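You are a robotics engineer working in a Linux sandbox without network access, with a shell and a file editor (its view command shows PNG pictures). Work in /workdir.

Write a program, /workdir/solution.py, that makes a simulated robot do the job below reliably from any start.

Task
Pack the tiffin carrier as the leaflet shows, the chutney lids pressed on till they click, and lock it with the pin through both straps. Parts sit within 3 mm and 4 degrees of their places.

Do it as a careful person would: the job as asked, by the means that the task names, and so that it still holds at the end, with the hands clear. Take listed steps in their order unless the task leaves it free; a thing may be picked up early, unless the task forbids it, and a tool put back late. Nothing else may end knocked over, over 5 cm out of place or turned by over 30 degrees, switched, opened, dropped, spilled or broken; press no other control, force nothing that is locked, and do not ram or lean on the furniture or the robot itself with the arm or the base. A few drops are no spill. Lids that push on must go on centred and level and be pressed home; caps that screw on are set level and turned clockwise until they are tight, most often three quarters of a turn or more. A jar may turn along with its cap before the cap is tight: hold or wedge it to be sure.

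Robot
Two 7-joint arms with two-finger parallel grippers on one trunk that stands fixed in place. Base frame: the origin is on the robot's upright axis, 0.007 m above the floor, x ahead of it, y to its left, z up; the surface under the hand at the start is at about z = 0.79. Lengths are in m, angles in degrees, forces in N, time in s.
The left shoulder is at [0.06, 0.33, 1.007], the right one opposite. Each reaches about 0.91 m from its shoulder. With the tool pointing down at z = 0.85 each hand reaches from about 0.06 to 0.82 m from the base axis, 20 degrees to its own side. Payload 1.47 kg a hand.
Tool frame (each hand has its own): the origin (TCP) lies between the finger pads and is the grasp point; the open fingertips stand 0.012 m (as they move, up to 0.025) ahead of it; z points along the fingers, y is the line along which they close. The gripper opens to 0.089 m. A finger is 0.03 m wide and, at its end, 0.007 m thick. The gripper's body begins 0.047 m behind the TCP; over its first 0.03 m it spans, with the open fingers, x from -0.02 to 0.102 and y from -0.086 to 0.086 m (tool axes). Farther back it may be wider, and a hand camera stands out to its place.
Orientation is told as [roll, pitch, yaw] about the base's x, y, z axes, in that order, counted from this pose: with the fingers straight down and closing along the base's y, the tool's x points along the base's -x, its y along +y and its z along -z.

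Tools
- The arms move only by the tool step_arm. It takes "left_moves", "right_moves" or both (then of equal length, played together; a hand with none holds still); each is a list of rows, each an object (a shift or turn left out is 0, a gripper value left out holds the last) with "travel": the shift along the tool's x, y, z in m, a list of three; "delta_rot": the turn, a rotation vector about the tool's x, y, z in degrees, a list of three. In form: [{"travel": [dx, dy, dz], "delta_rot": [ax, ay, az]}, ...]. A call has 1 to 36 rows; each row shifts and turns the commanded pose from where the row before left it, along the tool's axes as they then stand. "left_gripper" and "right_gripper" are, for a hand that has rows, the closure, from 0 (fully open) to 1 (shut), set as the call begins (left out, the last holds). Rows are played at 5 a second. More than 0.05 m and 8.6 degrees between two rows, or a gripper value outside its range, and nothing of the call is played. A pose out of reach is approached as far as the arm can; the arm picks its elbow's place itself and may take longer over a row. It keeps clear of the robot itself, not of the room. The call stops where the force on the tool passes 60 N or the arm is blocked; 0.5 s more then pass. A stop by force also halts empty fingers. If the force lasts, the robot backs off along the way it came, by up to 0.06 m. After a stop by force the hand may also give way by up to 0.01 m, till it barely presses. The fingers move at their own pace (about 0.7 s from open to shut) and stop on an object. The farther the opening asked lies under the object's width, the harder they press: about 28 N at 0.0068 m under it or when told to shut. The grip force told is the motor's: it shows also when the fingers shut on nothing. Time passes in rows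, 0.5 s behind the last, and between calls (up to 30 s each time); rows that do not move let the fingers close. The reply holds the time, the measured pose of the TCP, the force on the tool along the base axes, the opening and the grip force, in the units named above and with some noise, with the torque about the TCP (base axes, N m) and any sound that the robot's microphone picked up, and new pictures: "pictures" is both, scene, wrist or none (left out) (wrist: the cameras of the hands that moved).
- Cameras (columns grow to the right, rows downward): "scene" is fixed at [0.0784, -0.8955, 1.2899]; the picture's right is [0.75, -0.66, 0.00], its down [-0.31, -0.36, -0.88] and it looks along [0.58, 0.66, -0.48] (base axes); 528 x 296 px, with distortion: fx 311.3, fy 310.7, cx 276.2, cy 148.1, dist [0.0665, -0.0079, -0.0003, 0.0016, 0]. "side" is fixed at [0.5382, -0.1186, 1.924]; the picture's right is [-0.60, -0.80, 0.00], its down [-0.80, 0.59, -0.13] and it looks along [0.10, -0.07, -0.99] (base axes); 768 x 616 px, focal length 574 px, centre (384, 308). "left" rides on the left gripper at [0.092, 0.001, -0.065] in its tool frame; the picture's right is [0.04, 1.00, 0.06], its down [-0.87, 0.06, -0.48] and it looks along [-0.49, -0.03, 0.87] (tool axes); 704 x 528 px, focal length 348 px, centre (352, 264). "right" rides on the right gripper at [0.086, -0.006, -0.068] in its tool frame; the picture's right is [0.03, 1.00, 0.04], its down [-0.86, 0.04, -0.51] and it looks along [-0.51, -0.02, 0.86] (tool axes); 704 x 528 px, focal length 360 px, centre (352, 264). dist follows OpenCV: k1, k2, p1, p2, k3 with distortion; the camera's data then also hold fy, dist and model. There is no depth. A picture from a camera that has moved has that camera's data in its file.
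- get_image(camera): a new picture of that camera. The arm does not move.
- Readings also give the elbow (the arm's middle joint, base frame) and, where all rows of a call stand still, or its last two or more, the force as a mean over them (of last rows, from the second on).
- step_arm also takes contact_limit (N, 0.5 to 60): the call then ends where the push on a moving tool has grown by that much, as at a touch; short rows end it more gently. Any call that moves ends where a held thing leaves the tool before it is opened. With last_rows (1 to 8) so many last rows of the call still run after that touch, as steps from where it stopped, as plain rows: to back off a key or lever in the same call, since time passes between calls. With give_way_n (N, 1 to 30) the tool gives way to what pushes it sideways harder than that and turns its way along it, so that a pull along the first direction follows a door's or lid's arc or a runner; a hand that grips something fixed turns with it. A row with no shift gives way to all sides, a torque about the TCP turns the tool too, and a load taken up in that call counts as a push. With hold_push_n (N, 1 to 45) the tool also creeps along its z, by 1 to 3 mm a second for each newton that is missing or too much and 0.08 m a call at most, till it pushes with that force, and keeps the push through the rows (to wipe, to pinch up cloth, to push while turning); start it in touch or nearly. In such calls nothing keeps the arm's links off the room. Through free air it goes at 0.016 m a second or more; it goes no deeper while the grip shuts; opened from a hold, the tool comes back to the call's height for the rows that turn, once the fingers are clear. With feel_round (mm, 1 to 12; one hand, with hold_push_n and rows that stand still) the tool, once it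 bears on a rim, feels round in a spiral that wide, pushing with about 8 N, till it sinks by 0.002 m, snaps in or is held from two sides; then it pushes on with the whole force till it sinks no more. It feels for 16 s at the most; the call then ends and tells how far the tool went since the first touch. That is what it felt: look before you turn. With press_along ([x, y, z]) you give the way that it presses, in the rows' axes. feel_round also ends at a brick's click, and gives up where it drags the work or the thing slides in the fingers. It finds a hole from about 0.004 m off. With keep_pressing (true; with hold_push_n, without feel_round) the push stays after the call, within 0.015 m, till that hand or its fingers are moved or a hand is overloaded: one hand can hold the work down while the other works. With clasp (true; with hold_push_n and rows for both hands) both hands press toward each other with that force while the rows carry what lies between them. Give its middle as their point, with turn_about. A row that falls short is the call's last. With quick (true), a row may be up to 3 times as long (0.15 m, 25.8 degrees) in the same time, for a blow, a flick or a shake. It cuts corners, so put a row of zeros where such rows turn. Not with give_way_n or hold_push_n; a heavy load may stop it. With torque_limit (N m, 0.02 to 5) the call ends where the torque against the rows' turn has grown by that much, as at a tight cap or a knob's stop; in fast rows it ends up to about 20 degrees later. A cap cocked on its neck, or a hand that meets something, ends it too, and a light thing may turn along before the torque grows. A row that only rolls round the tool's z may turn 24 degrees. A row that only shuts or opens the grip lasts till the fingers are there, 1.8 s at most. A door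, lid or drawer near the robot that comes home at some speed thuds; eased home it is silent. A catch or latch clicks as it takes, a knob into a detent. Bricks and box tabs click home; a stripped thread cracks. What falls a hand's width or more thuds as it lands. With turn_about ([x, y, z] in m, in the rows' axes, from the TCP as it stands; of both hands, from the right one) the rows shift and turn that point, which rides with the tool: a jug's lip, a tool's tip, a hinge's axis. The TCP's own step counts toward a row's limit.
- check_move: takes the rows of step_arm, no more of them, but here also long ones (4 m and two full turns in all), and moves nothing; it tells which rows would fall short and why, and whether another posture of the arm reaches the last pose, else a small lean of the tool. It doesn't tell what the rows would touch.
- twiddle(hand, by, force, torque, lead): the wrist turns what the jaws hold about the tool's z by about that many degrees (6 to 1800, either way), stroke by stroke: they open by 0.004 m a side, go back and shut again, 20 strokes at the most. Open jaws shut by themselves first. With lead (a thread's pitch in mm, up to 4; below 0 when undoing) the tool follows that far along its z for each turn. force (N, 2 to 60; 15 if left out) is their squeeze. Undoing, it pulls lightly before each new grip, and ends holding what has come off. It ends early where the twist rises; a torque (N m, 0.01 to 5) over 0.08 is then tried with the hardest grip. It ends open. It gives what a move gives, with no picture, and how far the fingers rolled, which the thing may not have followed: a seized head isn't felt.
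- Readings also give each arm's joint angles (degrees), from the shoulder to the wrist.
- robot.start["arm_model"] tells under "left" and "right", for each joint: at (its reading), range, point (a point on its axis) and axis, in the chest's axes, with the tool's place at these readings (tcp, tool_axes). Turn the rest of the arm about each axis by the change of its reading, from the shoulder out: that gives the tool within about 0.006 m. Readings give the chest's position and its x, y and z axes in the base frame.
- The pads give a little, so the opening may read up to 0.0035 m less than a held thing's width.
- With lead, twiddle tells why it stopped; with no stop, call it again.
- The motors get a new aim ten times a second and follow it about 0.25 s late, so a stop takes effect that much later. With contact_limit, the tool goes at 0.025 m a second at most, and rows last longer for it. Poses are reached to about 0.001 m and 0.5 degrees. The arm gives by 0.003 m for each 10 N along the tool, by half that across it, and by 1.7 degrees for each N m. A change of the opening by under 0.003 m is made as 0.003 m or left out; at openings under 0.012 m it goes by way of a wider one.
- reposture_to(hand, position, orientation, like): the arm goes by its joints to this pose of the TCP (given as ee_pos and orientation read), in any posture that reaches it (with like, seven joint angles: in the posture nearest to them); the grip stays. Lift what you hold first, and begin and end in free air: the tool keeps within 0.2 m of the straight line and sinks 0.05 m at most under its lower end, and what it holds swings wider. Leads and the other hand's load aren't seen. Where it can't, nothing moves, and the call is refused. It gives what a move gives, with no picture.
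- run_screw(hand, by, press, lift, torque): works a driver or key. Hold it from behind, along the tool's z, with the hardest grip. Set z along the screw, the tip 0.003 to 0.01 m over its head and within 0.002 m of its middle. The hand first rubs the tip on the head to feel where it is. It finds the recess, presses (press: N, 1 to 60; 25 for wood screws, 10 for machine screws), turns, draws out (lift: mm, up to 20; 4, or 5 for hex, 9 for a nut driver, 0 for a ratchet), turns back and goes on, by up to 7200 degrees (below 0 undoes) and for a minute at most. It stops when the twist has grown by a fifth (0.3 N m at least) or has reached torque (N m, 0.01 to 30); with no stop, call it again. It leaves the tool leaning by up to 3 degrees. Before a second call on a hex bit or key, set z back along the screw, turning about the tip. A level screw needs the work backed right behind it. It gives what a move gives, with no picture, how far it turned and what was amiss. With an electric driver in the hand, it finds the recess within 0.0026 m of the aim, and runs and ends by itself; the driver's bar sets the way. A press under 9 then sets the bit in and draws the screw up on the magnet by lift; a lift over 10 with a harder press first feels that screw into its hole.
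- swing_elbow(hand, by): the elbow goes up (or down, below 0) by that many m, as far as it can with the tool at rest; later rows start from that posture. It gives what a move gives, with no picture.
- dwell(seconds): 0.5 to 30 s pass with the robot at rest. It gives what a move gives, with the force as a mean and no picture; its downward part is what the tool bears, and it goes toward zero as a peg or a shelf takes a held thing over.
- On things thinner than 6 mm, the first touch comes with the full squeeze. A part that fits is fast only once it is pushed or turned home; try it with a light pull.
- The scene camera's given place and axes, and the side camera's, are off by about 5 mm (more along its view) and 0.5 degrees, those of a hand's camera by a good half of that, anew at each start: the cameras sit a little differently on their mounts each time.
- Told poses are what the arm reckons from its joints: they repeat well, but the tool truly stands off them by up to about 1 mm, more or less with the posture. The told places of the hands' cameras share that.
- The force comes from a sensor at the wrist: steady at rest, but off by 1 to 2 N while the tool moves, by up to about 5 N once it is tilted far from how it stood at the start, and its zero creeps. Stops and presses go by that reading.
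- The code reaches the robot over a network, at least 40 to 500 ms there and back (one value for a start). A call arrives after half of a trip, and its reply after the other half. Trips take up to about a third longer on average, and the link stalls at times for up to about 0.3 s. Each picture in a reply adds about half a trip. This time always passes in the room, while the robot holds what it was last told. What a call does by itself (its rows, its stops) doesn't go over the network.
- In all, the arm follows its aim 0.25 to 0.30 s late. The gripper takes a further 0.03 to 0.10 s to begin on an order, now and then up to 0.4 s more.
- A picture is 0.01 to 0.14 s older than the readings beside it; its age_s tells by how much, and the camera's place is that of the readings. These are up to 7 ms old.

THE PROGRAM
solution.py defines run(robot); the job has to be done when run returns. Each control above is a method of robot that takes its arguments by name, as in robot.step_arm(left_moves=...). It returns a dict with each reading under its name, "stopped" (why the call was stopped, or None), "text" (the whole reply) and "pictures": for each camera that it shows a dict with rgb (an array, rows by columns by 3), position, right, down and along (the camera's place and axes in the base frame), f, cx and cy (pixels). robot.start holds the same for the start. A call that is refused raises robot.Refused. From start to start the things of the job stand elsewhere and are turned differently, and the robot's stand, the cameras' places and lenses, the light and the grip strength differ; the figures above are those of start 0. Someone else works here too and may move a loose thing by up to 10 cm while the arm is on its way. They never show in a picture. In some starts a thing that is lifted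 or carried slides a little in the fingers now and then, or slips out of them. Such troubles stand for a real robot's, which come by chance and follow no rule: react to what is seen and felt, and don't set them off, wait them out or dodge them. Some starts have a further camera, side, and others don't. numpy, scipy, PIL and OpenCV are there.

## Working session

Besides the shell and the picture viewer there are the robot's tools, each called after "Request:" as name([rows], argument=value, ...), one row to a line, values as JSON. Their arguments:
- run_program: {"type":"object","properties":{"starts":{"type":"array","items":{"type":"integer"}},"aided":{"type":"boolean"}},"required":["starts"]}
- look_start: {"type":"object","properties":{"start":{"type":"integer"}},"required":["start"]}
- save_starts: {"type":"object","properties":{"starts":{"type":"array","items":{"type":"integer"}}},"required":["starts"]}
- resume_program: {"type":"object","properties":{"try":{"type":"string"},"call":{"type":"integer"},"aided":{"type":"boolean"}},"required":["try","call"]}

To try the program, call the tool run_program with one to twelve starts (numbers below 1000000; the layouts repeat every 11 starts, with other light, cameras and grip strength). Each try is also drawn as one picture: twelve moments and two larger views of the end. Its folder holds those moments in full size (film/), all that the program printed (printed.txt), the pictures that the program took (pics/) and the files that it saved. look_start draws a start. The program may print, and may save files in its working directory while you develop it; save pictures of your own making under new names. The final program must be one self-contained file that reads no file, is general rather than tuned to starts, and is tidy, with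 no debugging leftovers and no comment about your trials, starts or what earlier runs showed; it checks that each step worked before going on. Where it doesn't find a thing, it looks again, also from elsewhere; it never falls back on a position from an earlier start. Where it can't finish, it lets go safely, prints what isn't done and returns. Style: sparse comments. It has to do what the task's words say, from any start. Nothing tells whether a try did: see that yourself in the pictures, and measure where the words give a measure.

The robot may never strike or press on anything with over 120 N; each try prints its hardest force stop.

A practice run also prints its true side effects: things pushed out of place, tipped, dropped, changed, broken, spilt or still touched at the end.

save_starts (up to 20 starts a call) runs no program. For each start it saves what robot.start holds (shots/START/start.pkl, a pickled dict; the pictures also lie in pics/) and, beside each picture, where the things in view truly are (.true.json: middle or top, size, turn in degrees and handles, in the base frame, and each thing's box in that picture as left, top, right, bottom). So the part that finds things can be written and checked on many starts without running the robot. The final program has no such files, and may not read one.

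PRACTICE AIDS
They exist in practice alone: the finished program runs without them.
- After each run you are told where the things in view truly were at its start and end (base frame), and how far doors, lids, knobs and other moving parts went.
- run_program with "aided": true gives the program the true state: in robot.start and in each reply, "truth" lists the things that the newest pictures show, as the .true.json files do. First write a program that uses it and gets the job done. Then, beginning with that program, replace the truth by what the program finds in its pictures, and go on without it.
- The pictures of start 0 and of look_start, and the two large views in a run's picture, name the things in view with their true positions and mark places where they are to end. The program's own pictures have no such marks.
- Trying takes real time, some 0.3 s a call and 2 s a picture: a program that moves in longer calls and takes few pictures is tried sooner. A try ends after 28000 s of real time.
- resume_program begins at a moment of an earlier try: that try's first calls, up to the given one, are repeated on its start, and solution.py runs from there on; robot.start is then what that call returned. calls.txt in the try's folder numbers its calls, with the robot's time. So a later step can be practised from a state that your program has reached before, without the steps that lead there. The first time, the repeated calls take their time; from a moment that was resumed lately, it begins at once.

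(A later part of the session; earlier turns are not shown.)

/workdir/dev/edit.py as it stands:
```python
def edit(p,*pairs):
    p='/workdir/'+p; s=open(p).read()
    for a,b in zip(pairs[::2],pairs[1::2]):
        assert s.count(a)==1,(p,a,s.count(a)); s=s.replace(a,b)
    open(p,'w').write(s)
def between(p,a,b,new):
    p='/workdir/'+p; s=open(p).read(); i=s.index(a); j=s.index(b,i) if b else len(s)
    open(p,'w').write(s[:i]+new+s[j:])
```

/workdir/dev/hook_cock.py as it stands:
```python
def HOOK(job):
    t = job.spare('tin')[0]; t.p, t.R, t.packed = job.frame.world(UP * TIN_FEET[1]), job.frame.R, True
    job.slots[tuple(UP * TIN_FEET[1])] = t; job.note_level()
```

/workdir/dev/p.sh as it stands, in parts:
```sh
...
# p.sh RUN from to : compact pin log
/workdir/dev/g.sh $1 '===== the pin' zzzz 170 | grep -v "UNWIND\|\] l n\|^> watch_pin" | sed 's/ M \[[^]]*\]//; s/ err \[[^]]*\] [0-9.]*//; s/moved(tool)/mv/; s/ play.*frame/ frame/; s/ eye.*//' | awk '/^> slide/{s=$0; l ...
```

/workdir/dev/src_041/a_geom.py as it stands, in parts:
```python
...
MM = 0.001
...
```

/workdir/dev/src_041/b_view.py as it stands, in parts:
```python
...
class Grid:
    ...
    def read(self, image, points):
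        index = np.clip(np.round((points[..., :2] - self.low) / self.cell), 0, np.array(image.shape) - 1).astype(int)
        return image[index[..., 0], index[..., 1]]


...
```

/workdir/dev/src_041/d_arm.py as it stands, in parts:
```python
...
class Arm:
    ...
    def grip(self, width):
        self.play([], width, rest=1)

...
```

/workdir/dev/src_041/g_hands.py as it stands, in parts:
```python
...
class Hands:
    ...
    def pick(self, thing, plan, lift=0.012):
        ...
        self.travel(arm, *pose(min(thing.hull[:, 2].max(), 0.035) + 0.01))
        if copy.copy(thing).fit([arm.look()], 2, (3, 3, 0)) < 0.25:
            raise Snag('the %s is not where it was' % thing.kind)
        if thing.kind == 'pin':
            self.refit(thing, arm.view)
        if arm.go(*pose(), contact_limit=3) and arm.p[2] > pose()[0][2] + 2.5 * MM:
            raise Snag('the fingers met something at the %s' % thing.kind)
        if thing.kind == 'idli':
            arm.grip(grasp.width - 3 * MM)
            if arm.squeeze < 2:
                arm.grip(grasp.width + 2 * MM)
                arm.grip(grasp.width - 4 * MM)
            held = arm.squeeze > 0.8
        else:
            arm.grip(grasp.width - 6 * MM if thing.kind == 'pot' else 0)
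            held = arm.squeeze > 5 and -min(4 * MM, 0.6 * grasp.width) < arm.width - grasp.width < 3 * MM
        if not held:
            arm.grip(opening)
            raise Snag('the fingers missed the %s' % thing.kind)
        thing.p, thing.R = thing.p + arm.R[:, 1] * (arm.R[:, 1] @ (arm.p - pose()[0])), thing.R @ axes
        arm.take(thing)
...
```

```bash
cd /workdir && for r in runs/049_*; do echo $r $(grep -E "^=====|pick .* tin|take_off" $r/log.txt | sed -E 's/===== the //; s/> pick.*/P/; s/lid of.*//; s/.* pot//' | tr '\n' ' '); done; for r in runs/049_*; do sed -n '/===== the upper tin/,/===== the red pot/p' $r/log.txt | grep -E "down|fit tin.*tilt [0-9]\.[1-9]|fit tin.*tilt [1-9]" | tail -2 | cut -c1-170; done
```

```text
runs/049_start44 frame lower tin P P idlis upper tin P lid pin
runs/049_start45 P frame lower tin P idlis upper tin P lid pin
runs/049_start46 P frame lower tin P idlis upper tin P lid pin
runs/049_start47 P frame lower tin P idlis upper tin P lid pin
runs/049_start48 P frame lower tin P idlis upper tin P lid pin
runs/049_start49 P frame lower tin P idlis idlis upper tin P lid pin
runs/049_start50 P frame lower tin P idlis upper tin P < SNAG pick the tin is not where it was upper tin P lid pin
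runs/049_start51 frame lower tin P idlis upper tin P lid pin
runs/049_start52 P frame lower tin P idlis upper tin P lid pin
runs/049_start53 P frame lower tin P idlis upper tin P lid pin
runs/049_start54 P frame lower tin P idlis upper tin P lid pin
    down v054 [0.82, 0.82] play [ 0.7 -1.1] top d [ 0.4  0.3 -0.6] tilt 0.0/0 frame 0.79 d [-0.3  0.4  0.4] yaw -89.6 -90.0 eye [  1.   7. 330.]
    fit tin solid 0.84 moved [ 0.4 -0.2  0.4] [ 0.1 -0.3 -0. ] TRUTH d [ 0.6  0.1 -0.2] tilt 0.4/0 v055
    down v052 [0.72, 0.72] play [-0.1  0.7] top d [ 0.1  0.3 -0.7] tilt 0.0/0 frame 0.87 d [ 0.2  0.6 -0.2] yaw -89.4 -89.0 eye [  7.  14. 282.]
    fit tin solid 0.61 moved [-0.  0. -0.] [ 0.   0.1 -0. ] TRUTH d [ 0.1  0.3 -0.7] tilt 0.1/0 v053
    down v062 [0.79, 0.79] play [ 1.  -0.4] top d [-0.2 -0.1 -0.6] tilt 0.0/0 frame 0.92 d [-0.3  0.3 -0.4] yaw -90.4 -90.0 eye [  2.  19. 283.]
    fit tin solid 0.69 moved [-0.  -0.2 -0.2] [-0.5 -0.   0. ] TRUTH d [-0.3 -0.1 -0.8] tilt 0.5/0 v063
    down v062 [0.88, 0.88] play [0.4 0. ] top d [ 0.2  1.3 -0. ] tilt 0.0/0 frame 0.92 d [-0.2  1.2  0. ] yaw -89.3 -89.0 eye [  1. -14. 331.]
    fit tin solid 0.61 moved [-0.4  0.5  0.4] [ 0.6  0.4 -0. ] TRUTH d [0.  1.5 0.4] tilt 0.7/0 v063
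    down v050 [0.82, 0.82] play [-0.9  0.2] top d [ 0.6  0.7 -0.1] tilt 0.0/0 frame 0.89 d [1.5 0.5 0.2] yaw -88.9 -89.0 eye [ -1.   5. 331.]
    fit tin solid 0.63 moved [ 0.8  0.6 -0.3] [ 0.9 -1.3 -0. ] TRUTH d [ 0.8  1.  -0.4] tilt 1.6/0 v051
    down v062 [0.89, 0.89] play [-0.1 -0.1] top d [-0.4  0.7 -0.7] tilt 0.0/0 frame 0.87 d [-0.3  0.8 -0.5] yaw -88.8 -89.0 eye [ 31. -10. 280.]
    fit tin solid 0.77 moved [ 0.1  0.1 -0.3] [ 0.2 -0.1  0. ] TRUTH d [-0.4  0.8 -1.1] tilt 0.3/0 v063
    down v064 [0.89, 0.89] play [ 0.5 -0.7] top d [-0.9  0.4 -0.6] tilt 0.0/0 frame 0.95 d [-1.3  0.1 -0.2] yaw -90.6 -90.0 eye [  7.   8. 283.]
    fit tin solid 0.71 moved [ 0.5  0.3 -0.6] [ 0.5 -0.9 -0. ] TRUTH d [-0.7  0.5 -1.3] tilt 1.0/0 v065
    down v056 [0.77, 0.77] play [ 0.5 -0.9] top d [ 0.2  0.2 -0.3] tilt 0.0/0 frame 0.95 d [-0.3  1.2  0.3] yaw -90.1 -90.0 eye [-15.  -1. 283.]
    fit tin solid 0.61 moved [ 0.1  0.  -0.5] [ 0.1 -0.   0. ] TRUTH d [ 0.3  0.2 -0.8] tilt 0.1/0 v057
    down v059 [0.72, 0.72] play [0.2 0.8] top d [0.2 0.3 0.2] tilt 0.0/0 frame 0.94 d [-0.1  0.5  0. ] yaw -90.2 -90.0 eye [ -3.  19. 330.]
    fit tin solid 0.59 moved [-0.3  0.1  0.2] [-0.   0.4  0. ] TRUTH d [0.  0.4 0.4] tilt 0.4/0 v060
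    down v050 [0.89, 0.89] play [-0.1 -0.7] top d [ 0.3 -0.4  0.2] tilt 0.0/0 frame 0.97 d [0.4 0.3 0.5] yaw -90.7 -91.0 eye [ 25. -26. 280.]
    fit tin solid 0.77 moved [ 0.2  0.2 -0.6] [ 0.2 -0.3  0. ] TRUTH d [ 0.4 -0.2 -0.4] tilt 0.3/0 v051
    down v050 [0.67, 0.67] play [-1.3 -1. ] top d [-0.7 -0.5 -1.1] tilt 0.0/0 frame 0.91 d [-0.4 -0.4 -0.2] yaw -90.4 -90.0 eye [ -6.   1. 330.]
    fit tin solid 0.51 moved [-0.2 -0.4  0.1] [-0.7  0.1 -0. ] TRUTH d [-0.8 -0.5 -1. ] tilt 0.7/0 v051
```

```bash
cd /workdir && cat > /tmp/e2.py <<'EOF'
exec(open('/workdir/dev/edit.py').read())
edit('src/g_hands.py', "arm.grip(grasp.width - 3 * MM)", "arm.grip(grasp.width - 2.7 * MM)",
"                arm.grip(grasp.width - 4 * MM)\n", "                arm.grip(grasp.width - 3.8 * MM)\n")
EOF
python /tmp/e2.py && sh dev/build.sh "RESUME='/workdir/runs/039_start32/state177.pkl'" "MOST_SNAGS = 8" "STOP_AT = 5" "$(cat dev/hook_cock.py)"
```

```text
(no output)
```

Request:
resume_program(try="039_start32", call=199, aided=true)

```text
start 32: the program ran to its end; ended at 1013 s after 206 calls; force stops 0; side effects: none; picture: runs/050_start32/film.png
truly, at the start (base frame, m): tiffin frame middle [0.734, -0.198, 0.753], turned -102.0 degrees; tiffin tin middle [0.578, -0.077, 0.716], turned 156.0 degrees; tiffin tin middle [0.571, -0.25, 0.716], turned -173.0 degrees; idli middle [0.716, 0.253, 0.706], turned -74.0 degrees; idli middle [0.656, 0.265, 0.706], turned -41.0 degrees; idli middle [0.64, 0.199, 0.706], turned -3.0 degrees; mint chutney pot middle [0.641, -0.371, 0.704], turned 148.0 degrees; tomato chutney pot middle [0.616, -0.472, 0.704], turned 158.0 degrees; tiffin lid middle [0.746, -0.004, 0.717], turned -60.0 degrees; locking pin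 middle [0.727, -0.406, 0.697], turned -73.0 degrees; chutney pot lid middle [0.514, -0.345, 0.697], turned 151.0 degrees; chutney pot lid middle [0.494, -0.445, 0.697], turned 150.0 degrees; steel idli dish middle [0.677, 0.226, 0.702], turned 179.0 degrees
truly, at the end (base frame, m): tiffin frame middle [0.58, -0.001, 0.753], turned -89.0 degrees; tiffin tin middle [0.578, 0.0, 0.767], turned 61.0 degrees; tiffin tin middle [0.578, -0.002, 0.721], turned -154.0 degrees; idli middle [0.563, -0.029, 0.711], turned 132.0 degrees; idli middle [0.563, 0.026, 0.711], turned -41.0 degrees; idli middle [0.61, -0.001, 0.711], turned 139.0 degrees; mint chutney pot middle [0.641, -0.371, 0.704], turned 148.0 degrees; tomato chutney pot middle [0.609, 0.0, 0.759], turned 119.0 degrees; tiffin lid middle [0.746, -0.004, 0.717], turned -60.0 degrees; locking pin middle [0.727, -0.406, 0.697], turned -73.0 degrees; chutney pot lid middle [0.514, -0.345, 0.697], turned 151.0 degrees; chutney pot lid middle [0.494, -0.445, 0.697], turned 150.0 degrees
Snag: the tin did not sit well
Snag: the tin did not sit well
The carrier is packed and locked.
```

```bash
cd /workdir && grep -E "^(=====|> (in_place|take_off|seat|pick|set_aside)|< (in_place|SNAG|lower))|down|fit tin.*tilt [0-9]\.[1-9]|fit tin.*tilt [1-9]" runs/050_start32/log.txt | cut -c1-175
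```

```text
===== the upper tin
> in_place [2] tin  2.1000
    down v002 [0.55, 0.55] play [ 1.2 -0.6] top d [-1.3 -0.  -2.8] tilt 0.0/3 frame 0.93 d [-1.5  0.6 -0. ] yaw -89.5 -89.0 eye [ -8.  22. 282.]
    fit tin solid 0.53 moved [1.7 0.8 2.4] [ 0.7 -3.5 -0. ] TRUTH d [-1.1  0.5 -0.5] tilt 3.6/3 v003
> take_off [6] tin
> set_aside [6] tin [ 0.5785 -0.0004  0.6903]
> pick [6] tin (right tilt0 ([ 0.5814 -0.0002  0.7433] ))
    fit tin solid 0.39 moved [-1.3 -0.6  0. ] [0. 0. 0.] TRUTH d [-0.9 -0.1 -0.5] tilt 3.6/3 v004
    fit tin any 0.79 moved [-0.6  0.   0. ] [0. 0. 0.] TRUTH d [-1.5 -0.1 -0.5] tilt 3.6/3 v004
    fit tin solid 0.39 moved [-0.8 -0.1  0. ] [0. 0. 0.] TRUTH d [-0.9 -0.1 -0.5] tilt 3.6/3 v004
    fit tin any 0.79 moved [-0.6  0.   0. ] [0. 0. 0.] TRUTH d [-1.5 -0.1 -0.5] tilt 3.6/3 v004
    fit tin solid 0.36 moved [1.2 0.4 0. ] [0. 0. 0.] TRUTH d [-0.3  0.3 -0.5] tilt 3.6/3 v005
> put_down [13] right ([ 0.53   -0.57    0.6903] )
< lower 0.0000
< SNAG take_off the tin did not sit well
< SNAG in_place the tin did not sit well
< SNAG pack the tin did not sit well
< SNAG cover the tin did not sit well
    down v015 [0.66, 0.66] play [-2.1 -0.9] top d [-1.4  0.2 -0.3] tilt 0.0/0 frame 0.96 d [-1.4  0.1 -0. ] yaw -89.4 -89.0 eye [  2.  17. 255.]
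===== the upper tin
> in_place [45] idli  1.9000
    down v016 [0.66, 0.66] play [-2. -1.] top d [-1.3  0.2 -0.3] tilt 0.0/0 frame 0.94 d [-1.3  0.2 -0. ] yaw -89.4 -89.0 eye [  2.  19. 255.]
< in_place False
> pick [47] idli (left tilt7 ([0.6065 0.0025 0.6995] )) 0.0060
< lower 0.0001
> in_place [59] idli  2.1500
    down v019 [0.64, 0.64] play [-1.8 -1. ] top d [-1.   0.2 -0.3] tilt 0.0/0 frame 0.95 d [-1.2  0.2 -0. ] yaw -89.3 -89.0 eye [ -2.  32. 253.]
< in_place True
> in_place [61] idli  1.9000
    down v020 [0.63, 0.63] play [-1.9 -1. ] top d [-0.7  0.2 -0.3] tilt 0.0/0 frame 0.96 d [-0.8  0.3 -0. ] yaw -89.3 -89.0 eye [ -2.  33. 252.]
< in_place False
> pick [63] idli (right tilt10 ([0.5561 0.025  0.6995] )) 0.0060
< lower 0.0000
> in_place [75] idli  2.1500
    down v023 [0.76, 0.76] play [-2.4 -0.5] top d [-1.6 -0.  -0.3] tilt 0.0/0 frame 0.99 d [-1.2 -0.5 -0. ] yaw -89.3 -89.0 eye [-12. -18. 254.]
< in_place True
> in_place [77] idli  1.9000
    down v024 [0.76, 0.76] play [-2.3 -0.6] top d [-1.4 -0.1 -0.3] tilt 0.0/0 frame 0.99 d [-1.1 -0.6 -0. ] yaw -89.3 -89.0 eye [-11. -18. 255.]
< in_place False
> pick [79] idli (left tilt10 ([ 0.5598 -0.0295  0.6995] )) 0.0060
< lower -0.0003
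> in_place [92] idli  2.1500
    down v027 [0.71, 0.71] play [-2.2 -1.1] top d [-0.6  0.2 -0.3] tilt 0.0/0 frame 0.96 d [-0.4  0.3 -0. ] yaw -89.3 -89.0 eye [ 34.   2. 252.]
< in_place True
> pick [94] tin (right tilt0 ([ 0.529  -0.5684  0.6903] )) 0.0120
> seat [107] right 
< lower -0.0007
> in_place [114] tin  2.3500
    down v032 [0.6, 0.6] play [-2.4 -0.1] top d [-1.9  1.  -0.8] tilt 0.0/0 frame 0.93 d [-1.5  0.1 -0. ] yaw -89.3 -89.0 eye [ -9.  18. 282.]
    fit tin solid 0.45 moved [ 0.5  0.1 -0.2] [-0.1 -0.8 -0. ] TRUTH d [-1.8  1.1 -1.1] tilt 0.8/0 v033
< in_place False
> take_off [118] tin
> set_aside [118] tin [ 0.5785 -0.0009  0.6903]
> pick [118] tin (right tilt0 ([ 0.5761 -0.001   0.7409] ))
> put_down [125] right ([ 0.58   -0.19    0.6903] )
< lower -0.0007
< SNAG take_off the tin did not sit well
< SNAG pack the tin did not sit well
< SNAG cover the tin did not sit well
    down v045 [0.66, 0.66] play [-2.3 -0.4] top d [-0.9  0.7 -0.3] tilt 0.0/0 frame 0.92 d [-1.7  0.1 -0. ] yaw -89.4 -89.0 eye [  1.  19. 254.]
===== the upper tin
> in_place [155] idli  1.9000
    down v046 [0.64, 0.64] play [-2.2 -0.3] top d [-0.8  0.8 -0.3] tilt 0.0/0 frame 0.90 d [-1.5  0.1 -0. ] yaw -89.4 -89.0 eye [  1.  19. 255.]
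< in_place True
> in_place [157] idli  1.9000
    down v047 [0.67, 0.67] play [-2.2 -0.4] top d [-0.8  0.7 -0.3] tilt 0.0/0 frame 0.89 d [-1.5  0.1 -0. ] yaw -89.4 -89.0 eye [  1.  19. 255.]
< in_place True
> in_place [159] idli  1.9000
    down v048 [0.62, 0.62] play [-2.2 -0.4] top d [-0.9  0.6 -0.3] tilt 0.0/0 frame 0.89 d [-1.6 -0.1 -0. ] yaw -89.4 -89.0 eye [  2.  18. 254.]
< in_place True
> pick [161] tin (right tilt0 ([ 0.5792 -0.1891  0.6903] )) 0.0120
> seat [173] right 
< lower -0.0009
> in_place [180] tin  2.3500
    down v053 [0.6, 0.6] play [-1.4  0.9] top d [-1.2  0.1 -0.8] tilt 0.0/0 frame 0.93 d [-1.8  0.3 -0. ] yaw -89.5 -89.0 eye [ -8.  18. 282.]
    fit tin solid 0.46 moved [ 0.4 -0.1  0.2] [-0.2 -0.8  0. ] TRUTH d [-1.2  0.1 -0.6] tilt 0.8/0 v054
< in_place True
===== the red pot
> pick [184] pot (right tilt7 ([ 0.6148 -0.4706  0.6903] )) 0.0120
< lower 0.0000
> in_place [201] pot  1.6500
    down v059 [0.59, 0.59] play [-1.6  0.8] top d [-1.2  0.2 -0.8] tilt 0.0/0 frame 0.89 d [-1.6  0.4 -0. ] yaw -89.3 -89.0 eye [ -1.  20. 282.]
< in_place True
```

```bash
cd /workdir && cat src/[a-h]_*.py > solution.py && python -m py_compile solution.py && cp solution.py dev/final_051.py && rm -rf dev/src_051 && cp -r src dev/src_051 && md5sum solution.py && grep -nE "open\(|pickle|truth|LOG" solution.py
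```

```text
de0a6a4a33482babe6a084274308deaa  solution.py
```

Request:
run_program(starts=[601,602,603,604,605,606,607,608,609,610,611,612])

```text
start 601: the program ran to its end; ended at 1032 s after 468 calls; force stops 0; side effects: none; picture: runs/051_start601/film.png
truly, at the start (base frame, m): tiffin frame middle [0.767, -0.07, 0.815], turned -79.0 degrees; tiffin tin middle [0.74, 0.128, 0.78], turned -171.0 degrees; tiffin tin middle [0.604, -0.125, 0.78], turned -162.0 degrees; idli middle [0.683, 0.372, 0.771], turned 49.0 degrees; idli middle [0.64, 0.415, 0.771], turned -89.0 degrees; idli middle [0.62, 0.35, 0.771], turned 86.0 degrees; mint chutney pot middle [0.647, -0.303, 0.769], turned 175.0 degrees; tomato chutney pot middle [0.636, -0.237, 0.769], turned -175.0 degrees; tiffin lid middle [0.559, 0.03, 0.781], turned -95.0 degrees; locking pin middle [0.728, -0.267, 0.762], turned -62.0 degrees; chutney pot lid middle [0.536, -0.251, 0.762], turned -169.0 degrees; chutney pot lid middle [0.646, -0.368, 0.762], turned 149.0 degrees; steel idli dish middle [0.645, 0.368, 0.767], turned 163.0 degrees
truly, at the end (base frame, m): tiffin frame middle [0.571, 0.019, 0.815], turned -90.0 degrees; tiffin tin middle [0.572, 0.019, 0.828], turned -150.0 degrees; tiffin tin middle [0.572, 0.019, 0.785], turned -170.0 degrees; idli middle [0.557, 0.044, 0.776], turned 174.0 degrees; idli middle [0.558, -0.006, 0.776], turned 56.0 degrees; idli middle [0.602, 0.02, 0.776], turned -136.0 degrees; mint chutney pot middle [0.544, 0.019, 0.821], turned 113.0 degrees; tomato chutney pot middle [0.601, 0.02, 0.821], turned -22.0 degrees; tiffin lid middle [0.573, 0.019, 0.872], turned -89.0 degrees; locking pin middle [0.572, 0.01, 0.858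], turned -89.0 degrees; chutney pot lid middle [0.601, 0.02, 0.831], turned -168.0 degrees; chutney pot lid middle [0.544, 0.019, 0.831], turned 149.0 degrees
Snag: the pot slipped in the fingers
The carrier is packed and locked.

start 602: the program ran to its end; ended at 1250 s after 508 calls; force stops 0; side effects: none; picture: runs/051_start602/film.png
truly, at the start (base frame, m): tiffin frame middle [0.778, -0.014, 0.864], turned -102.0 degrees; tiffin tin middle [0.574, 0.039, 0.823], turned 174.0 degrees; tiffin tin middle [0.593, -0.124, 0.823], turned -160.0 degrees; idli middle [0.617, 0.376, 0.812], turned 39.0 degrees; idli middle [0.556, 0.449, 0.812], turned -40.0 degrees; idli middle [0.541, 0.373, 0.812], turned 152.0 degrees; mint chutney pot middle [0.649, -0.372, 0.811], turned -175.0 degrees; tomato chutney pot middle [0.659, -0.26, 0.811], turned -178.0 degrees; tiffin lid middle [0.736, 0.177, 0.824], turned -56.0 degrees; locking pin middle [0.775, -0.273, 0.802], turned -126.0 degrees; chutney pot lid middle [0.541, -0.259, 0.803], turned 164.0 degrees; chutney pot lid middle [0.554, -0.4, 0.803], turned -164.0 degrees
truly, at the end (base frame, m): tiffin frame middle [0.55, 0.04, 0.864], turned -90.0 degrees; tiffin tin middle [0.55, 0.039, 0.878], turned 156.0 degrees; tiffin tin middle [0.55, 0.039, 0.829], turned -170.0 degrees; idli middle [0.533, 0.069, 0.818], turned 179.0 degrees; idli middle [0.584, 0.039, 0.818], turned -140.0 degrees; idli middle [0.533, 0.009, 0.818], turned -9.0 degrees; mint chutney pot middle [0.517, 0.039, 0.87], turned 175.0 degrees; tomato chutney pot middle [0.584, 0.039, 0.87], turned 153.0 degrees; tiffin lid middle [0.549, 0.039, 0.929], turned -90.0 degrees; locking pin middle [0.55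, 0.029, 0.914], turned -90.0 degrees; chutney pot lid middle [0.584, 0.039, 0.883], turned 165.0 degrees; chutney pot lid middle [0.517, 0.039, 0.883], turned -164.0 degrees
Snag: the lid does not stay in its place
The carrier is packed and locked.

start 603: the program ran to its end; ended at 804 s after 377 calls; force stops 0; side effects: none; picture: runs/051_start603/film.png
truly, at the start (base frame, m): tiffin frame middle [0.751, -0.21, 0.774], turned -88.0 degrees; tiffin tin middle [0.573, -0.045, 0.738], turned 165.0 degrees; tiffin tin middle [0.555, -0.228, 0.738], turned 153.0 degrees; idli middle [0.795, 0.188, 0.728], turned -155.0 degrees; idli middle [0.735, 0.226, 0.728], turned 47.0 degrees; idli middle [0.737, 0.135, 0.728], turned -96.0 degrees; mint chutney pot middle [0.576, -0.515, 0.727], turned 178.0 degrees; tomato chutney pot middle [0.493, -0.339, 0.727], turned 149.0 degrees; tiffin lid middle [0.774, -0.037, 0.739], turned -84.0 degrees; locking pin middle [0.713, -0.412, 0.719], turned -101.0 degrees; chutney pot lid middle [0.593, -0.394, 0.72], turned -149.0 degrees; chutney pot lid middle [0.495, -0.47, 0.72], turned 129.0 degrees; washing-up liquid middle [0.413, -0.685, 0.821], turned -56.0 degrees; steel tumbler middle [0.588, 0.165, 0.761], turned -79.0 degrees
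truly, at the end (base frame, m): tiffin frame middle [0.581, -0.059, 0.774], turned -91.0 degrees; tiffin tin middle [0.581, -0.059, 0.787], turned 165.0 degrees; tiffin tin middle [0.581, -0.058, 0.743], turned -157.0 degrees; idli middle [0.565, -0.086, 0.733], turned 89.0 degrees; idli middle [0.566, -0.033, 0.733], turned 66.0 degrees; idli middle [0.613, -0.059, 0.733], turned 13.0 degrees; mint chutney pot middle [0.552, -0.057, 0.78], turned -173.0 degrees; tomato chutney pot middle [0.609, -0.059, 0.78], turned 138.0 degrees; tiffin lid middle [0.581, -0.058, 0.833], turned -91.0 degrees; locking pin middle [0.581, -0.069, 0.818], turned -91.0 degrees; chutney pot lid middle [0.609, -0.059, 0.791], turned -150.0 degrees; chutney pot lid middle [0.552, -0.057, 0.791], turned 127.0 degrees
The carrier is packed and locked.

start 604: the program ran to its end; ended at 882 s after 391 calls; force stops 0; side effects: none; picture: runs/051_start604/film.png
truly, at the start (base frame, m): tiffin frame middle [0.734, -0.198, 0.753], turned -102.0 degrees; tiffin tin middle [0.578, -0.077, 0.716], turned 156.0 degrees; tiffin tin middle [0.571, -0.25, 0.716], turned -173.0 degrees; idli middle [0.716, 0.253, 0.706], turned -74.0 degrees; idli middle [0.656, 0.265, 0.706], turned -41.0 degrees; idli middle [0.64, 0.199, 0.706], turned -3.0 degrees; mint chutney pot middle [0.641, -0.371, 0.704], turned 148.0 degrees; tomato chutney pot middle [0.616, -0.472, 0.704], turned 158.0 degrees; tiffin lid middle [0.746, -0.004, 0.717], turned -60.0 degrees; locking pin middle [0.727, -0.406, 0.697], turned -73.0 degrees; chutney pot lid middle [0.514, -0.345, 0.697], turned 151.0 degrees; chutney pot lid middle [0.494, -0.445, 0.697], turned 150.0 degrees; steel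 idli dish middle [0.677, 0.226, 0.702], turned 179.0 degrees
truly, at the end (base frame, m): tiffin frame middle [0.59, 0.001, 0.753], turned -90.0 degrees; tiffin tin middle [0.59, 0.001, 0.767], turned 125.0 degrees; tiffin tin middle [0.59, 0.0, 0.721], turned -41.0 degrees; idli middle [0.573, -0.027, 0.711], turned 132.0 degrees; idli middle [0.575, 0.028, 0.711], turned -45.0 degrees; idli middle [0.622, 0.001, 0.711], turned 137.0 degrees; mint chutney pot middle [0.56, 0.001, 0.759], turned 148.0 degrees; tomato chutney pot middle [0.62, 0.0, 0.759], turned 128.0 degrees; tiffin lid middle [0.59, 0.0, 0.814], turned -90.0 degrees; locking pin middle [0.591, -0.009, 0.799], turned -90.0 degrees; chutney pot lid middle [0.62, 0.0, 0.771], turned 101.0 degrees; chutney pot lid middle [0.56, 0.001, 0.771], turned 150.0 degrees
The carrier is packed and locked.

start 605: the program ran to its end; ended at 901 s after 419 calls; force stops 0; side effects: none; picture: runs/051_start605/film.png
truly, at the start (base frame, m): tiffin frame middle [0.745, -0.217, 0.861], turned -119.0 degrees; tiffin tin middle [0.858, -0.017, 0.819], turned 169.0 degrees; tiffin tin middle [0.539, -0.267, 0.819], turned 173.0 degrees; idli middle [0.719, 0.178, 0.807], turned -27.0 degrees; idli middle [0.656, 0.229, 0.807], turned 150.0 degrees; idli middle [0.652, 0.135, 0.807], turned -97.0 degrees; mint chutney pot middle [0.585, -0.477, 0.805], turned 160.0 degrees; tomato chutney pot middle [0.541, -0.573, 0.805], turned -157.0 degrees; tiffin lid middle [0.568, -0.071, 0.82], turned -87.0 degrees; locking pin middle [0.699, -0.501, 0.797], turned -118.0 degrees; chutney pot lid middle [0.469, -0.426, 0.797], turned 149.0 degrees; chutney pot lid middle [0.433, -0.568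, 0.797], turned 149.0 degrees; steel idli dish middle [0.69, 0.183, 0.802], turned 175.0 degrees
truly, at the end (base frame, m): tiffin frame middle [0.599, -0.001, 0.861], turned -90.0 degrees; tiffin tin middle [0.6, 0.0, 0.825], turned 166.0 degrees; tiffin tin middle [0.599, -0.002, 0.877], turned -56.0 degrees; idli middle [0.582, 0.031, 0.813], turned 114.0 degrees; idli middle [0.637, 0.0, 0.813], turned 29.0 degrees; idli middle [0.583, -0.033, 0.813], turned -91.0 degrees; mint chutney pot middle [0.564, -0.001, 0.868], turned 141.0 degrees; tomato chutney pot middle [0.635, -0.001, 0.868], turned -136.0 degrees; tiffin lid middle [0.599, -0.001, 0.931], turned -90.0 degrees; locking pin middle [0.598, -0.011, 0.914], turned -89.0 degrees; chutney pot lid middle [0.635, -0.001, 0.881], turned 139.0 degrees; chutney pot lid middle [0.564, -0.001, 0.881], turned 149.0 degrees
The carrier is packed and locked.

start 606: the program ran to its end; ended at 751 s after 373 calls; force stops 0; side effects: none; picture: runs/051_start606/film.png
truly, at the start (base frame, m): tiffin frame middle [0.718, -0.253, 0.763], turned -99.0 degrees; tiffin tin middle [0.583, -0.081, 0.73], turned -175.0 degrees; tiffin tin middle [0.576, -0.277, 0.73], turned -156.0 degrees; idli middle [0.753, 0.147, 0.721], turned 19.0 degrees; idli middle [0.676, 0.145, 0.721], turned -106.0 degrees; idli middle [0.704, 0.089, 0.721], turned 9.0 degrees; mint chutney pot middle [0.56, -0.548, 0.72], turned 138.0 degrees; tomato chutney pot middle [0.583, -0.438, 0.72], turned 146.0 degrees; tiffin lid middle [0.762, -0.034, 0.731], turned -87.0 degrees; locking pin middle [0.673, -0.476, 0.713], turned -105.0 degrees; chutney pot lid middle [0.526, -0.411, 0.713], turned 167.0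 degrees; chutney pot lid middle [0.494, -0.481, 0.713], turned 163.0 degrees; steel idli dish middle [0.717, 0.129, 0.717], turned -178.0 degrees
truly, at the end (base frame, m): tiffin frame middle [0.621, 0.0, 0.763], turned -89.0 degrees; tiffin tin middle [0.621, 0.001, 0.775], turned -162.0 degrees; tiffin tin middle [0.621, 0.0, 0.735], turned -55.0 degrees; idli middle [0.609, -0.024, 0.726], turned -110.0 degrees; idli middle [0.607, 0.024, 0.726], turned -135.0 degrees; idli middle [0.649, 0.0, 0.726], turned 104.0 degrees; mint chutney pot middle [0.593, 0.001, 0.768], turned -161.0 degrees; tomato chutney pot middle [0.648, 0.001, 0.768], turned 176.0 degrees; tiffin lid middle [0.621, 0.0, 0.816], turned -89.0 degrees; locking pin middle [0.621, -0.008, 0.803], turned -89.0 degrees; chutney pot lid middle [0.648, 0.001, 0.778], turned 128.0 degrees; chutney pot lid middle [0.593, 0.001, 0.778], turned 164.0 degrees
The carrier is packed and locked.

start 607: the program ran to its end; ended at 1109 s after 454 calls; force stops 0; side effects: none; picture: runs/051_start607/film.png
truly, at the start (base frame, m): tiffin frame middle [0.733, 0.103, 0.753], turned -94.0 degrees; tiffin tin middle [0.679, 0.257, 0.719], turned -177.0 degrees; tiffin tin middle [0.591, 0.018, 0.719], turned -178.0 degrees; idli middle [0.59, 0.466, 0.71], turned 164.0 degrees; idli middle [0.522, 0.495, 0.71], turned 107.0 degrees; idli middle [0.542, 0.437, 0.71], turned 75.0 degrees; mint chutney pot middle [0.721, -0.067, 0.709], turned -162.0 degrees; tomato chutney pot middle [0.704, -0.192, 0.709], turned -152.0 degrees; tiffin lid middle [0.55, 0.173, 0.72], turned -38.0 degrees; locking pin middle [0.811, -0.101, 0.702], turned -96.0 degrees; chutney pot lid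 middle [0.637, -0.116, 0.702], turned 174.0 degrees; chutney pot lid middle [0.634, -0.214, 0.702], turned -148.0 degrees; steel idli dish middle [0.564, 0.47, 0.706], turned 177.0 degrees
truly, at the end (base frame, m): tiffin frame middle [0.602, 0.0, 0.752], turned -89.0 degrees; tiffin tin middle [0.603, -0.001, 0.724], turned 96.0 degrees; tiffin tin middle [0.602, 0.0, 0.764], turned -137.0 degrees; idli middle [0.588, 0.024, 0.715], turned -65.0 degrees; idli middle [0.59, -0.026, 0.715], turned -161.0 degrees; idli middle [0.631, 0.0, 0.715], turned -169.0 degrees; mint chutney pot middle [0.576, 0.0, 0.758], turned -5.0 degrees; tomato chutney pot middle [0.63, 0.001, 0.758], turned -171.0 degrees; tiffin lid middle [0.603, 0.0, 0.807], turned -89.0 degrees; locking pin middle [0.603, -0.009, 0.794], turned -89.0 degrees; chutney pot lid middle [0.63, 0.001, 0.768], turned 15.0 degrees; chutney pot lid middle [0.576, 0.0, 0.768], turned -147.0 degrees
The carrier is packed and locked.

start 608: the program ran to its end; ended at 1155 s after 455 calls; force stops 0; side effects: none; picture: runs/051_start608/film.png
truly, at the start (base frame, m): tiffin frame middle [0.71, -0.216, 0.847], turned -95.0 degrees; tiffin tin middle [0.563, -0.045, 0.807], turned 160.0 degrees; tiffin tin middle [0.75, -0.053, 0.807], turned 155.0 degrees; idli middle [0.686, 0.21, 0.797], turned 124.0 degrees; idli middle [0.625, 0.262, 0.797], turned -81.0 degrees; idli middle [0.622, 0.19, 0.797], turned 80.0 degrees; mint chutney pot middle [0.595, -0.439, 0.795], turned 145.0 degrees; tomato chutney pot middle [0.551, -0.563, 0.795], turned -160.0 degrees; tiffin lid middle [0.516, -0.23, 0.808], turned -67.0 degrees; locking pin middle [0.708, -0.471, 0.787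], turned -145.0 degrees; chutney pot lid middle [0.484, -0.359, 0.787], turned -161.0 degrees; chutney pot lid middle [0.463, -0.476, 0.787], turned 139.0 degrees; steel idli dish middle [0.649, 0.211, 0.792], turned 172.0 degrees
truly, at the end (base frame, m): tiffin frame middle [0.592, 0.0, 0.847], turned -91.0 degrees; tiffin tin middle [0.593, 0.001, 0.861], turned 156.0 degrees; tiffin tin middle [0.592, 0.0, 0.813], turned 164.0 degrees; idli middle [0.577, 0.028, 0.802], turned -137.0 degrees; idli middle [0.626, 0.0, 0.802], turned 164.0 degrees; idli middle [0.576, -0.028, 0.802], turned -75.0 degrees; mint chutney pot middle [0.56, 0.0, 0.853], turned 105.0 degrees; tomato chutney pot middle [0.624, -0.001, 0.853], turned -161.0 degrees; tiffin lid middle [0.591, 0.0, 0.911], turned -91.0 degrees; locking pin middle [0.591, -0.009, 0.896], turned -91.0 degrees; chutney pot lid middle [0.624, -0.001, 0.865], turned 147.0 degrees; chutney pot lid middle [0.56, 0.0, 0.865], turned 137.0 degrees
Snag: the carrier is not where it was
Snag: the pot slipped in the fingers
The carrier is packed and locked.

start 609: the program ran to its end; ended at 791 s after 380 calls; force stops 0; side effects: none; picture: runs/051_start609/film.png
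truly, at the start (base frame, m): tiffin frame middle [0.753, -0.176, 0.769], turned -128.0 degrees; tiffin tin middle [0.592, -0.012, 0.733], turned 169.0 degrees; tiffin tin middle [0.575, -0.239, 0.733], turned -175.0 degrees; idli middle [0.773, 0.207, 0.723], turned 17.0 degrees; idli middle [0.684, 0.241, 0.723], turned 97.0 degrees; idli middle [0.705, 0.183, 0.723], turned -104.0 degrees; mint chutney pot middle [0.61, -0.404, 0.722], turned 178.0 degrees; tomato chutney pot middle [0.627, -0.474, 0.722], turned 167.0 degrees; tiffin lid middle [0.76, 0.014, 0.734], turned -72.0 degrees; locking pin middle [0.725, -0.43, 0.714], turned -58.0 degrees; chutney pot lid middle [0.477, -0.396, 0.714], turned 169.0 degrees; chutney pot lid middle [0.527, -0.483, 0.714], turned 165.0 degrees; steel idli dish middle [0.723, 0.213, 0.719], turned -166.0 degrees
truly, at the end (base frame, m): tiffin frame middle [0.59, -0.001, 0.769], turned -90.0 degrees; tiffin tin middle [0.59, -0.001, 0.782], turned 139.0 degrees; tiffin tin middle [0.59, -0.001, 0.738], turned -115.0 degrees; idli middle [0.576, -0.027, 0.728], turned -97.0 degrees; idli middle [0.575, 0.024, 0.728], turned 83.0 degrees; idli middle [0.62, -0.001, 0.728], turned -29.0 degrees; mint chutney pot middle [0.561, -0.001, 0.775], turned -176.0 degrees; tomato chutney pot middle [0.619, -0.001, 0.775], turned -113.0 degrees; tiffin lid middle [0.591, -0.001, 0.828], turned -90.0 degrees; locking pin middle [0.59, -0.01, 0.813], turned -89.0 degrees; chutney pot lid middle [0.619, -0.001, 0.786], turned -135.0 degrees; chutney pot lid middle [0.561, -0.001, 0.786], turned 166.0 degrees
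The carrier is packed and locked.

start 610: the program ran to its end; ended at 806 s after 372 calls; force stops 0; side effects: none; picture: runs/051_start610/film.png
truly, at the start (base frame, m): tiffin frame middle [0.741, -0.159, 0.762], turned -117.0 degrees; tiffin tin middle [0.612, 0.008, 0.729], turned 159.0 degrees; tiffin tin middle [0.604, -0.183, 0.729], turned -160.0 degrees; idli middle [0.756, 0.255, 0.72], turned 164.0 degrees; idli middle [0.69, 0.275, 0.72], turned 163.0 degrees; idli middle [0.683, 0.215, 0.72], turned 13.0 degrees; mint chutney pot middle [0.663, -0.266, 0.718], turned -179.0 degrees; tomato chutney pot middle [0.637, -0.416, 0.718], turned 178.0 degrees; tiffin lid middle [0.82, 0.052, 0.729], turned -102.0 degrees; locking pin middle [0.789, -0.339, 0.711], turned -124.0 degrees; chutney pot lid middle [0.609, -0.311, 0.711], turned 144.0 degrees; chutney pot lid middle [0.552, -0.423, 0.711], turned 157.0 degrees; steel idli dish middle [0.711, 0.241, 0.716], turned -179.0 degrees
truly, at the end (base frame, m): tiffin frame middle [0.612, 0.0, 0.762], turned -88.0 degrees; tiffin tin middle [0.611, 0.001, 0.774], turned 162.0 degrees; tiffin tin middle [0.611, 0.001, 0.733], turned -19.0 degrees; idli middle [0.598, -0.024, 0.724], turned 31.0 degrees; idli middle [0.597, 0.024, 0.724], turned 165.0 degrees; idli middle [0.638, 0.001, 0.724], turned 134.0 degrees; mint chutney pot middle [0.584, 0.0, 0.767], turned 142.0 degrees; tomato chutney pot middle [0.637, 0.002, 0.767], turned 170.0 degrees; tiffin lid middle [0.611, 0.0, 0.816], turned -89.0 degrees; locking pin middle [0.611, -0.009, 0.803], turned -88.0 degrees; chutney pot lid middle [0.637, 0.002, 0.777], turned 145.0 degrees; chutney pot lid middle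 [0.584, 0.0, 0.777], turned 160.0 degrees
The carrier is packed and locked.

start 611: the program ran to its end; ended at 846 s after 377 calls; force stops 0; side effects: none; picture: runs/051_start611/film.png
truly, at the start (base frame, m): tiffin frame middle [0.755, -0.191, 0.753], turned -112.0 degrees; tiffin tin middle [0.596, 0.001, 0.72], turned 178.0 degrees; tiffin tin middle [0.57, -0.218, 0.72], turned -179.0 degrees; idli middle [0.693, 0.196, 0.711], turned 54.0 degrees; idli middle [0.643, 0.234, 0.711], turned 10.0 degrees; idli middle [0.612, 0.185, 0.711], turned 51.0 degrees; mint chutney pot middle [0.592, -0.477, 0.71], turned 156.0 degrees; tomato chutney pot middle [0.609, -0.349, 0.71], turned -174.0 degrees; tiffin lid middle [0.758, 0.026, 0.721], turned -88.0 degrees; locking pin middle [0.746, -0.346, 0.703], turned -117.0 degrees; chutney pot lid middle [0.504, -0.377, 0.703], turned 165.0 degrees; chutney pot lid middle [0.5, -0.483, 0.703], turned 150.0 degrees; steel idli dish middle [0.652, 0.2, 0.707], turned 160.0 degrees
truly, at the end (base frame, m): tiffin frame middle [0.59, 0.0, 0.753], turned -90.0 degrees; tiffin tin middle [0.59, 0.0, 0.765], turned 88.0 degrees; tiffin tin middle [0.591, 0.001, 0.725], turned -170.0 degrees; idli middle [0.577, 0.025, 0.716], turned 174.0 degrees; idli middle [0.576, -0.022, 0.716], turned -35.0 degrees; idli middle [0.617, 0.001, 0.716], turned -159.0 degrees; mint chutney pot middle [0.562, 0.0, 0.758], turned 156.0 degrees; tomato chutney pot middle [0.615, 0.0, 0.758], turned -173.0 degrees; tiffin lid middle [0.59, 0.0, 0.806], turned -91.0 degrees; locking pin middle [0.59, -0.008, 0.793], turned -90.0 degrees; chutney pot lid middle [0.615, 0.0, 0.768], turned 134.0 degrees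; chutney pot lid middle [0.562, 0.0, 0.768], turned 149.0 degrees
The carrier is packed and locked.

start 612: the program ran to its end; ended at 1025 s after 405 calls; force stops 0; side effects: none; picture: runs/051_start612/film.png
truly, at the start (base frame, m): tiffin frame middle [0.767, -0.07, 0.815], turned -79.0 degrees; tiffin tin middle [0.74, 0.128, 0.78], turned -171.0 degrees; tiffin tin middle [0.604, -0.125, 0.78], turned -162.0 degrees; idli middle [0.683, 0.372, 0.771], turned 49.0 degrees; idli middle [0.64, 0.415, 0.771], turned -89.0 degrees; idli middle [0.62, 0.35, 0.771], turned 86.0 degrees; mint chutney pot middle [0.647, -0.303, 0.769], turned 175.0 degrees; tomato chutney pot middle [0.636, -0.237, 0.769], turned -175.0 degrees; tiffin lid middle [0.559, 0.03, 0.781], turned -95.0 degrees; locking pin middle [0.728, -0.267, 0.762], turned -62.0 degrees; chutney pot lid middle [0.536, -0.251, 0.762], turned -169.0 degrees; chutney pot lid middle [0.646, -0.368, 0.762], turned 149.0 degrees
truly, at the end (base frame, m): tiffin frame middle [0.571, 0.02, 0.815], turned -90.0 degrees; tiffin tin middle [0.571, 0.021, 0.828], turned -153.0 degrees; tiffin tin middle [0.571, 0.02, 0.785], turned -173.0 degrees; idli middle [0.557, 0.045, 0.776], turned 174.0 degrees; idli middle [0.557, -0.005, 0.776], turned 53.0 degrees; idli middle [0.601, 0.02, 0.776], turned -138.0 degrees; mint chutney pot middle [0.543, 0.021, 0.821], turned 113.0 degrees; tomato chutney pot middle [0.598, 0.021, 0.821], turned -126.0 degrees; tiffin lid middle [0.571, 0.02, 0.872], turned -91.0 degrees; locking pin middle [0.572, 0.012, 0.858], turned -90.0 degrees; chutney pot lid middle [0.598, 0.021, 0.831], turned -168.0 degrees; chutney pot lid middle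 [0.543, 0.021, 0.831], turned 147.0 degrees
The carrier is packed and locked.
```

```bash
cd /workdir && md5sum solution.py dev/final_051.py && python - <<'EOF'
src=open('/tmp/m2.py').read()
head=src[:src.index('D={')]; tail=src[src.index('nom='):]
D='''D={
601:((571,19,-90),[(572,19),(572,19)],[(557,44),(558,-6),(602,20)],[(544,19),(601,20)],(573,19,-89),(572,10,-89),(815,785,828,776,821,831,872,858)),
602:((550,40,-90),[(550,39),(550,39)],[(533,69),(584,39),(533,9)],[(517,39),(584,39)],(549,39,-90),(550,29,-90),(864,829,878,818,870,883,929,914)),
603:((581,-59,-91),[(581,-58),(581,-59)],[(565,-86),(566,-33),(613,-59)],[(552,-57),(609,-59)],(581,-58,-91),(581,-69,-91),(774,743,787,733,780,791,833,818)),
604:((590,1,-90),[(590,0),(590,1)],[(573,-27),(575,28),(622,1)],[(560,1),(620,0)],(590,0,-90),(591,-9,-90),(753,721,767,711,759,771,814,799)),
605:((599,-1,-90),[(600,0),(599,-2)],[(582,31),(637,0),(583,-33)],[(564,-1),(635,-1)],(599,-1,-90),(598,-11,-89),(861,825,877,813,868,881,931,914)),
606:((621,0,-89),[(621,0),(621,1)],[(609,-24),(607,24),(649,0)],[(593,1),(648,1)],(621,0,-89),(621,-8,-89),(763,735,775,726,768,778,816,803)),
607:((602,0,-89),[(603,-1),(602,0)],[(588,24),(590,-26),(631,0)],[(576,0),(630,1)],(603,0,-89),(603,-9,-89),(752,724,764,715,758,768,807,794)),
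608:((592,0,-91),[(592,0),(593,1)],[(577,28),(626,0),(576,-28)],[(560,0),(624,-1)],(591,0,-91),(591,-9,-91),(847,813,861,802,853,865,911,896)),
609:((590,-1,-90),[(590,-1),(590,-1)],[(576,-27),(575,24),(620,-1)],[(561,-1),(619,-1)],(591,-1,-90),(590,-10,-89),(769,738,782,728,775,786,828,813)),
610:((612,0,-88),[(611,1),(611,1)],[(598,-24),(597,24),(638,1)],[(584,0),(637,2)],(611,0,-89),(611,-9,-88),(762,733,774,724,767,777,816,803)),
611:((590,0,-90),[(591,1),(590,0)],[(577,25),(576,-22),(617,1)],[(562,0),(615,0)],(590,0,-91),(590,-8,-90),(753,725,765,716,758,768,806,793)),
612:((571,20,-90),[(571,20),(571,21)],[(557,45),(557,-5),(601,20)],[(543,21),(598,21)],(571,20,-91),(572,12,-90),(815,785,828,776,821,831,872,858)),
}
'''
open('/tmp/m3.py','w').write(head+D+tail)
EOF
python /tmp/m3.py
```

```text
de0a6a4a33482babe6a084274308deaa  solution.py
de0a6a4a33482babe6a084274308deaa  dev/final_051.py
601 [1.0, 1.0, 1.1, 2.0, 1.7, 1.1, 2.2, 2.0, 1.0] max 2.2 yaw 1 1 dz [ 0.2  0.7  0.5  0.8 -0.3  1.1  0. ]
602 [1.0, 1.0, 0.9, 1.1, 1.2, 1.1, 1.7, 1.4, 0.9] max 1.7 yaw 0 0 dz [ 0.1 -0.3 -0.1 -0.1  0.1  0.1  0.1]
603 [1.0, 0.0, 0.6, 0.9, 1.3, 1.5, 1.3, 1.0, 1.0] max 1.5 yaw 0 0 dz [ 0.4  0.2  0.   0.6  0.1  1.  -0.6]
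604 [1.0, 0.0, 1.3, 0.9, 0.4, 0.1, 1.0, 1.0, 1.2] max 1.3 yaw 0 0 dz [0.2 0.9 0.1 0.4 0.6 1.4 0.2]
605 [1.4, 1.0, 1.3, 1.9, 2.3, 0.5, 1.5, 0.0, 1.2] max 2.3 yaw 0 1 dz [ 1.1  0.9  0.5  0.6 -0.   1.4  0.3]
606 [0.0, 1.0, 1.6, 0.4, 0.5, 2.1, 0.7, 0.0, 0.2] max 2.1 yaw 0 0 dz [ 0.5  0.4  0.3  0.  -0.4  0.2 -0.5]
607 [1.4, 0.0, 0.9, 2.1, 0.7, 1.1, 1.1, 1.0, 1.1] max 2.1 yaw 0 0 dz [1.1 0.2 1.  1.  0.3 1.2 0.6]
608 [0.0, 1.4, 1.9, 0.7, 1.5, 0.6, 0.5, 1.0, 1.2] max 1.9 yaw 0 0 dz [ 0.2  0.1 -0.2  0.1 -0.5  0.7  0.3]
609 [0.0, 0.0, 1.6, 1.7, 0.8, 0.1, 0.1, 1.0, 0.0] max 1.7 yaw 0 1 dz [ 0.4  0.2  0.   0.6  0.1  1.  -0.6]
610 [1.4, 1.4, 1.2, 0.0, 2.3, 1.6, 2.0, 1.0, 1.5] max 2.3 yaw -1 0 dz [-0.2  0.3 -0.3  0.  -0.6  0.7  0. ]
611 [1.4, 0.0, 1.3, 2.2, 1.4, 1.5, 1.5, 0.0, 0.2] max 2.2 yaw -1 0 dz [ 0.5  0.4  0.3  0.  -0.4  0.2 -0.5]
612 [0.0, 1.0, 1.1, 1.1, 0.3, 1.0, 1.5, 0.0, 1.2] max 1.5 yaw -1 0 dz [ 0.2  0.7  0.5  0.8 -0.3  1.1  0. ]
```

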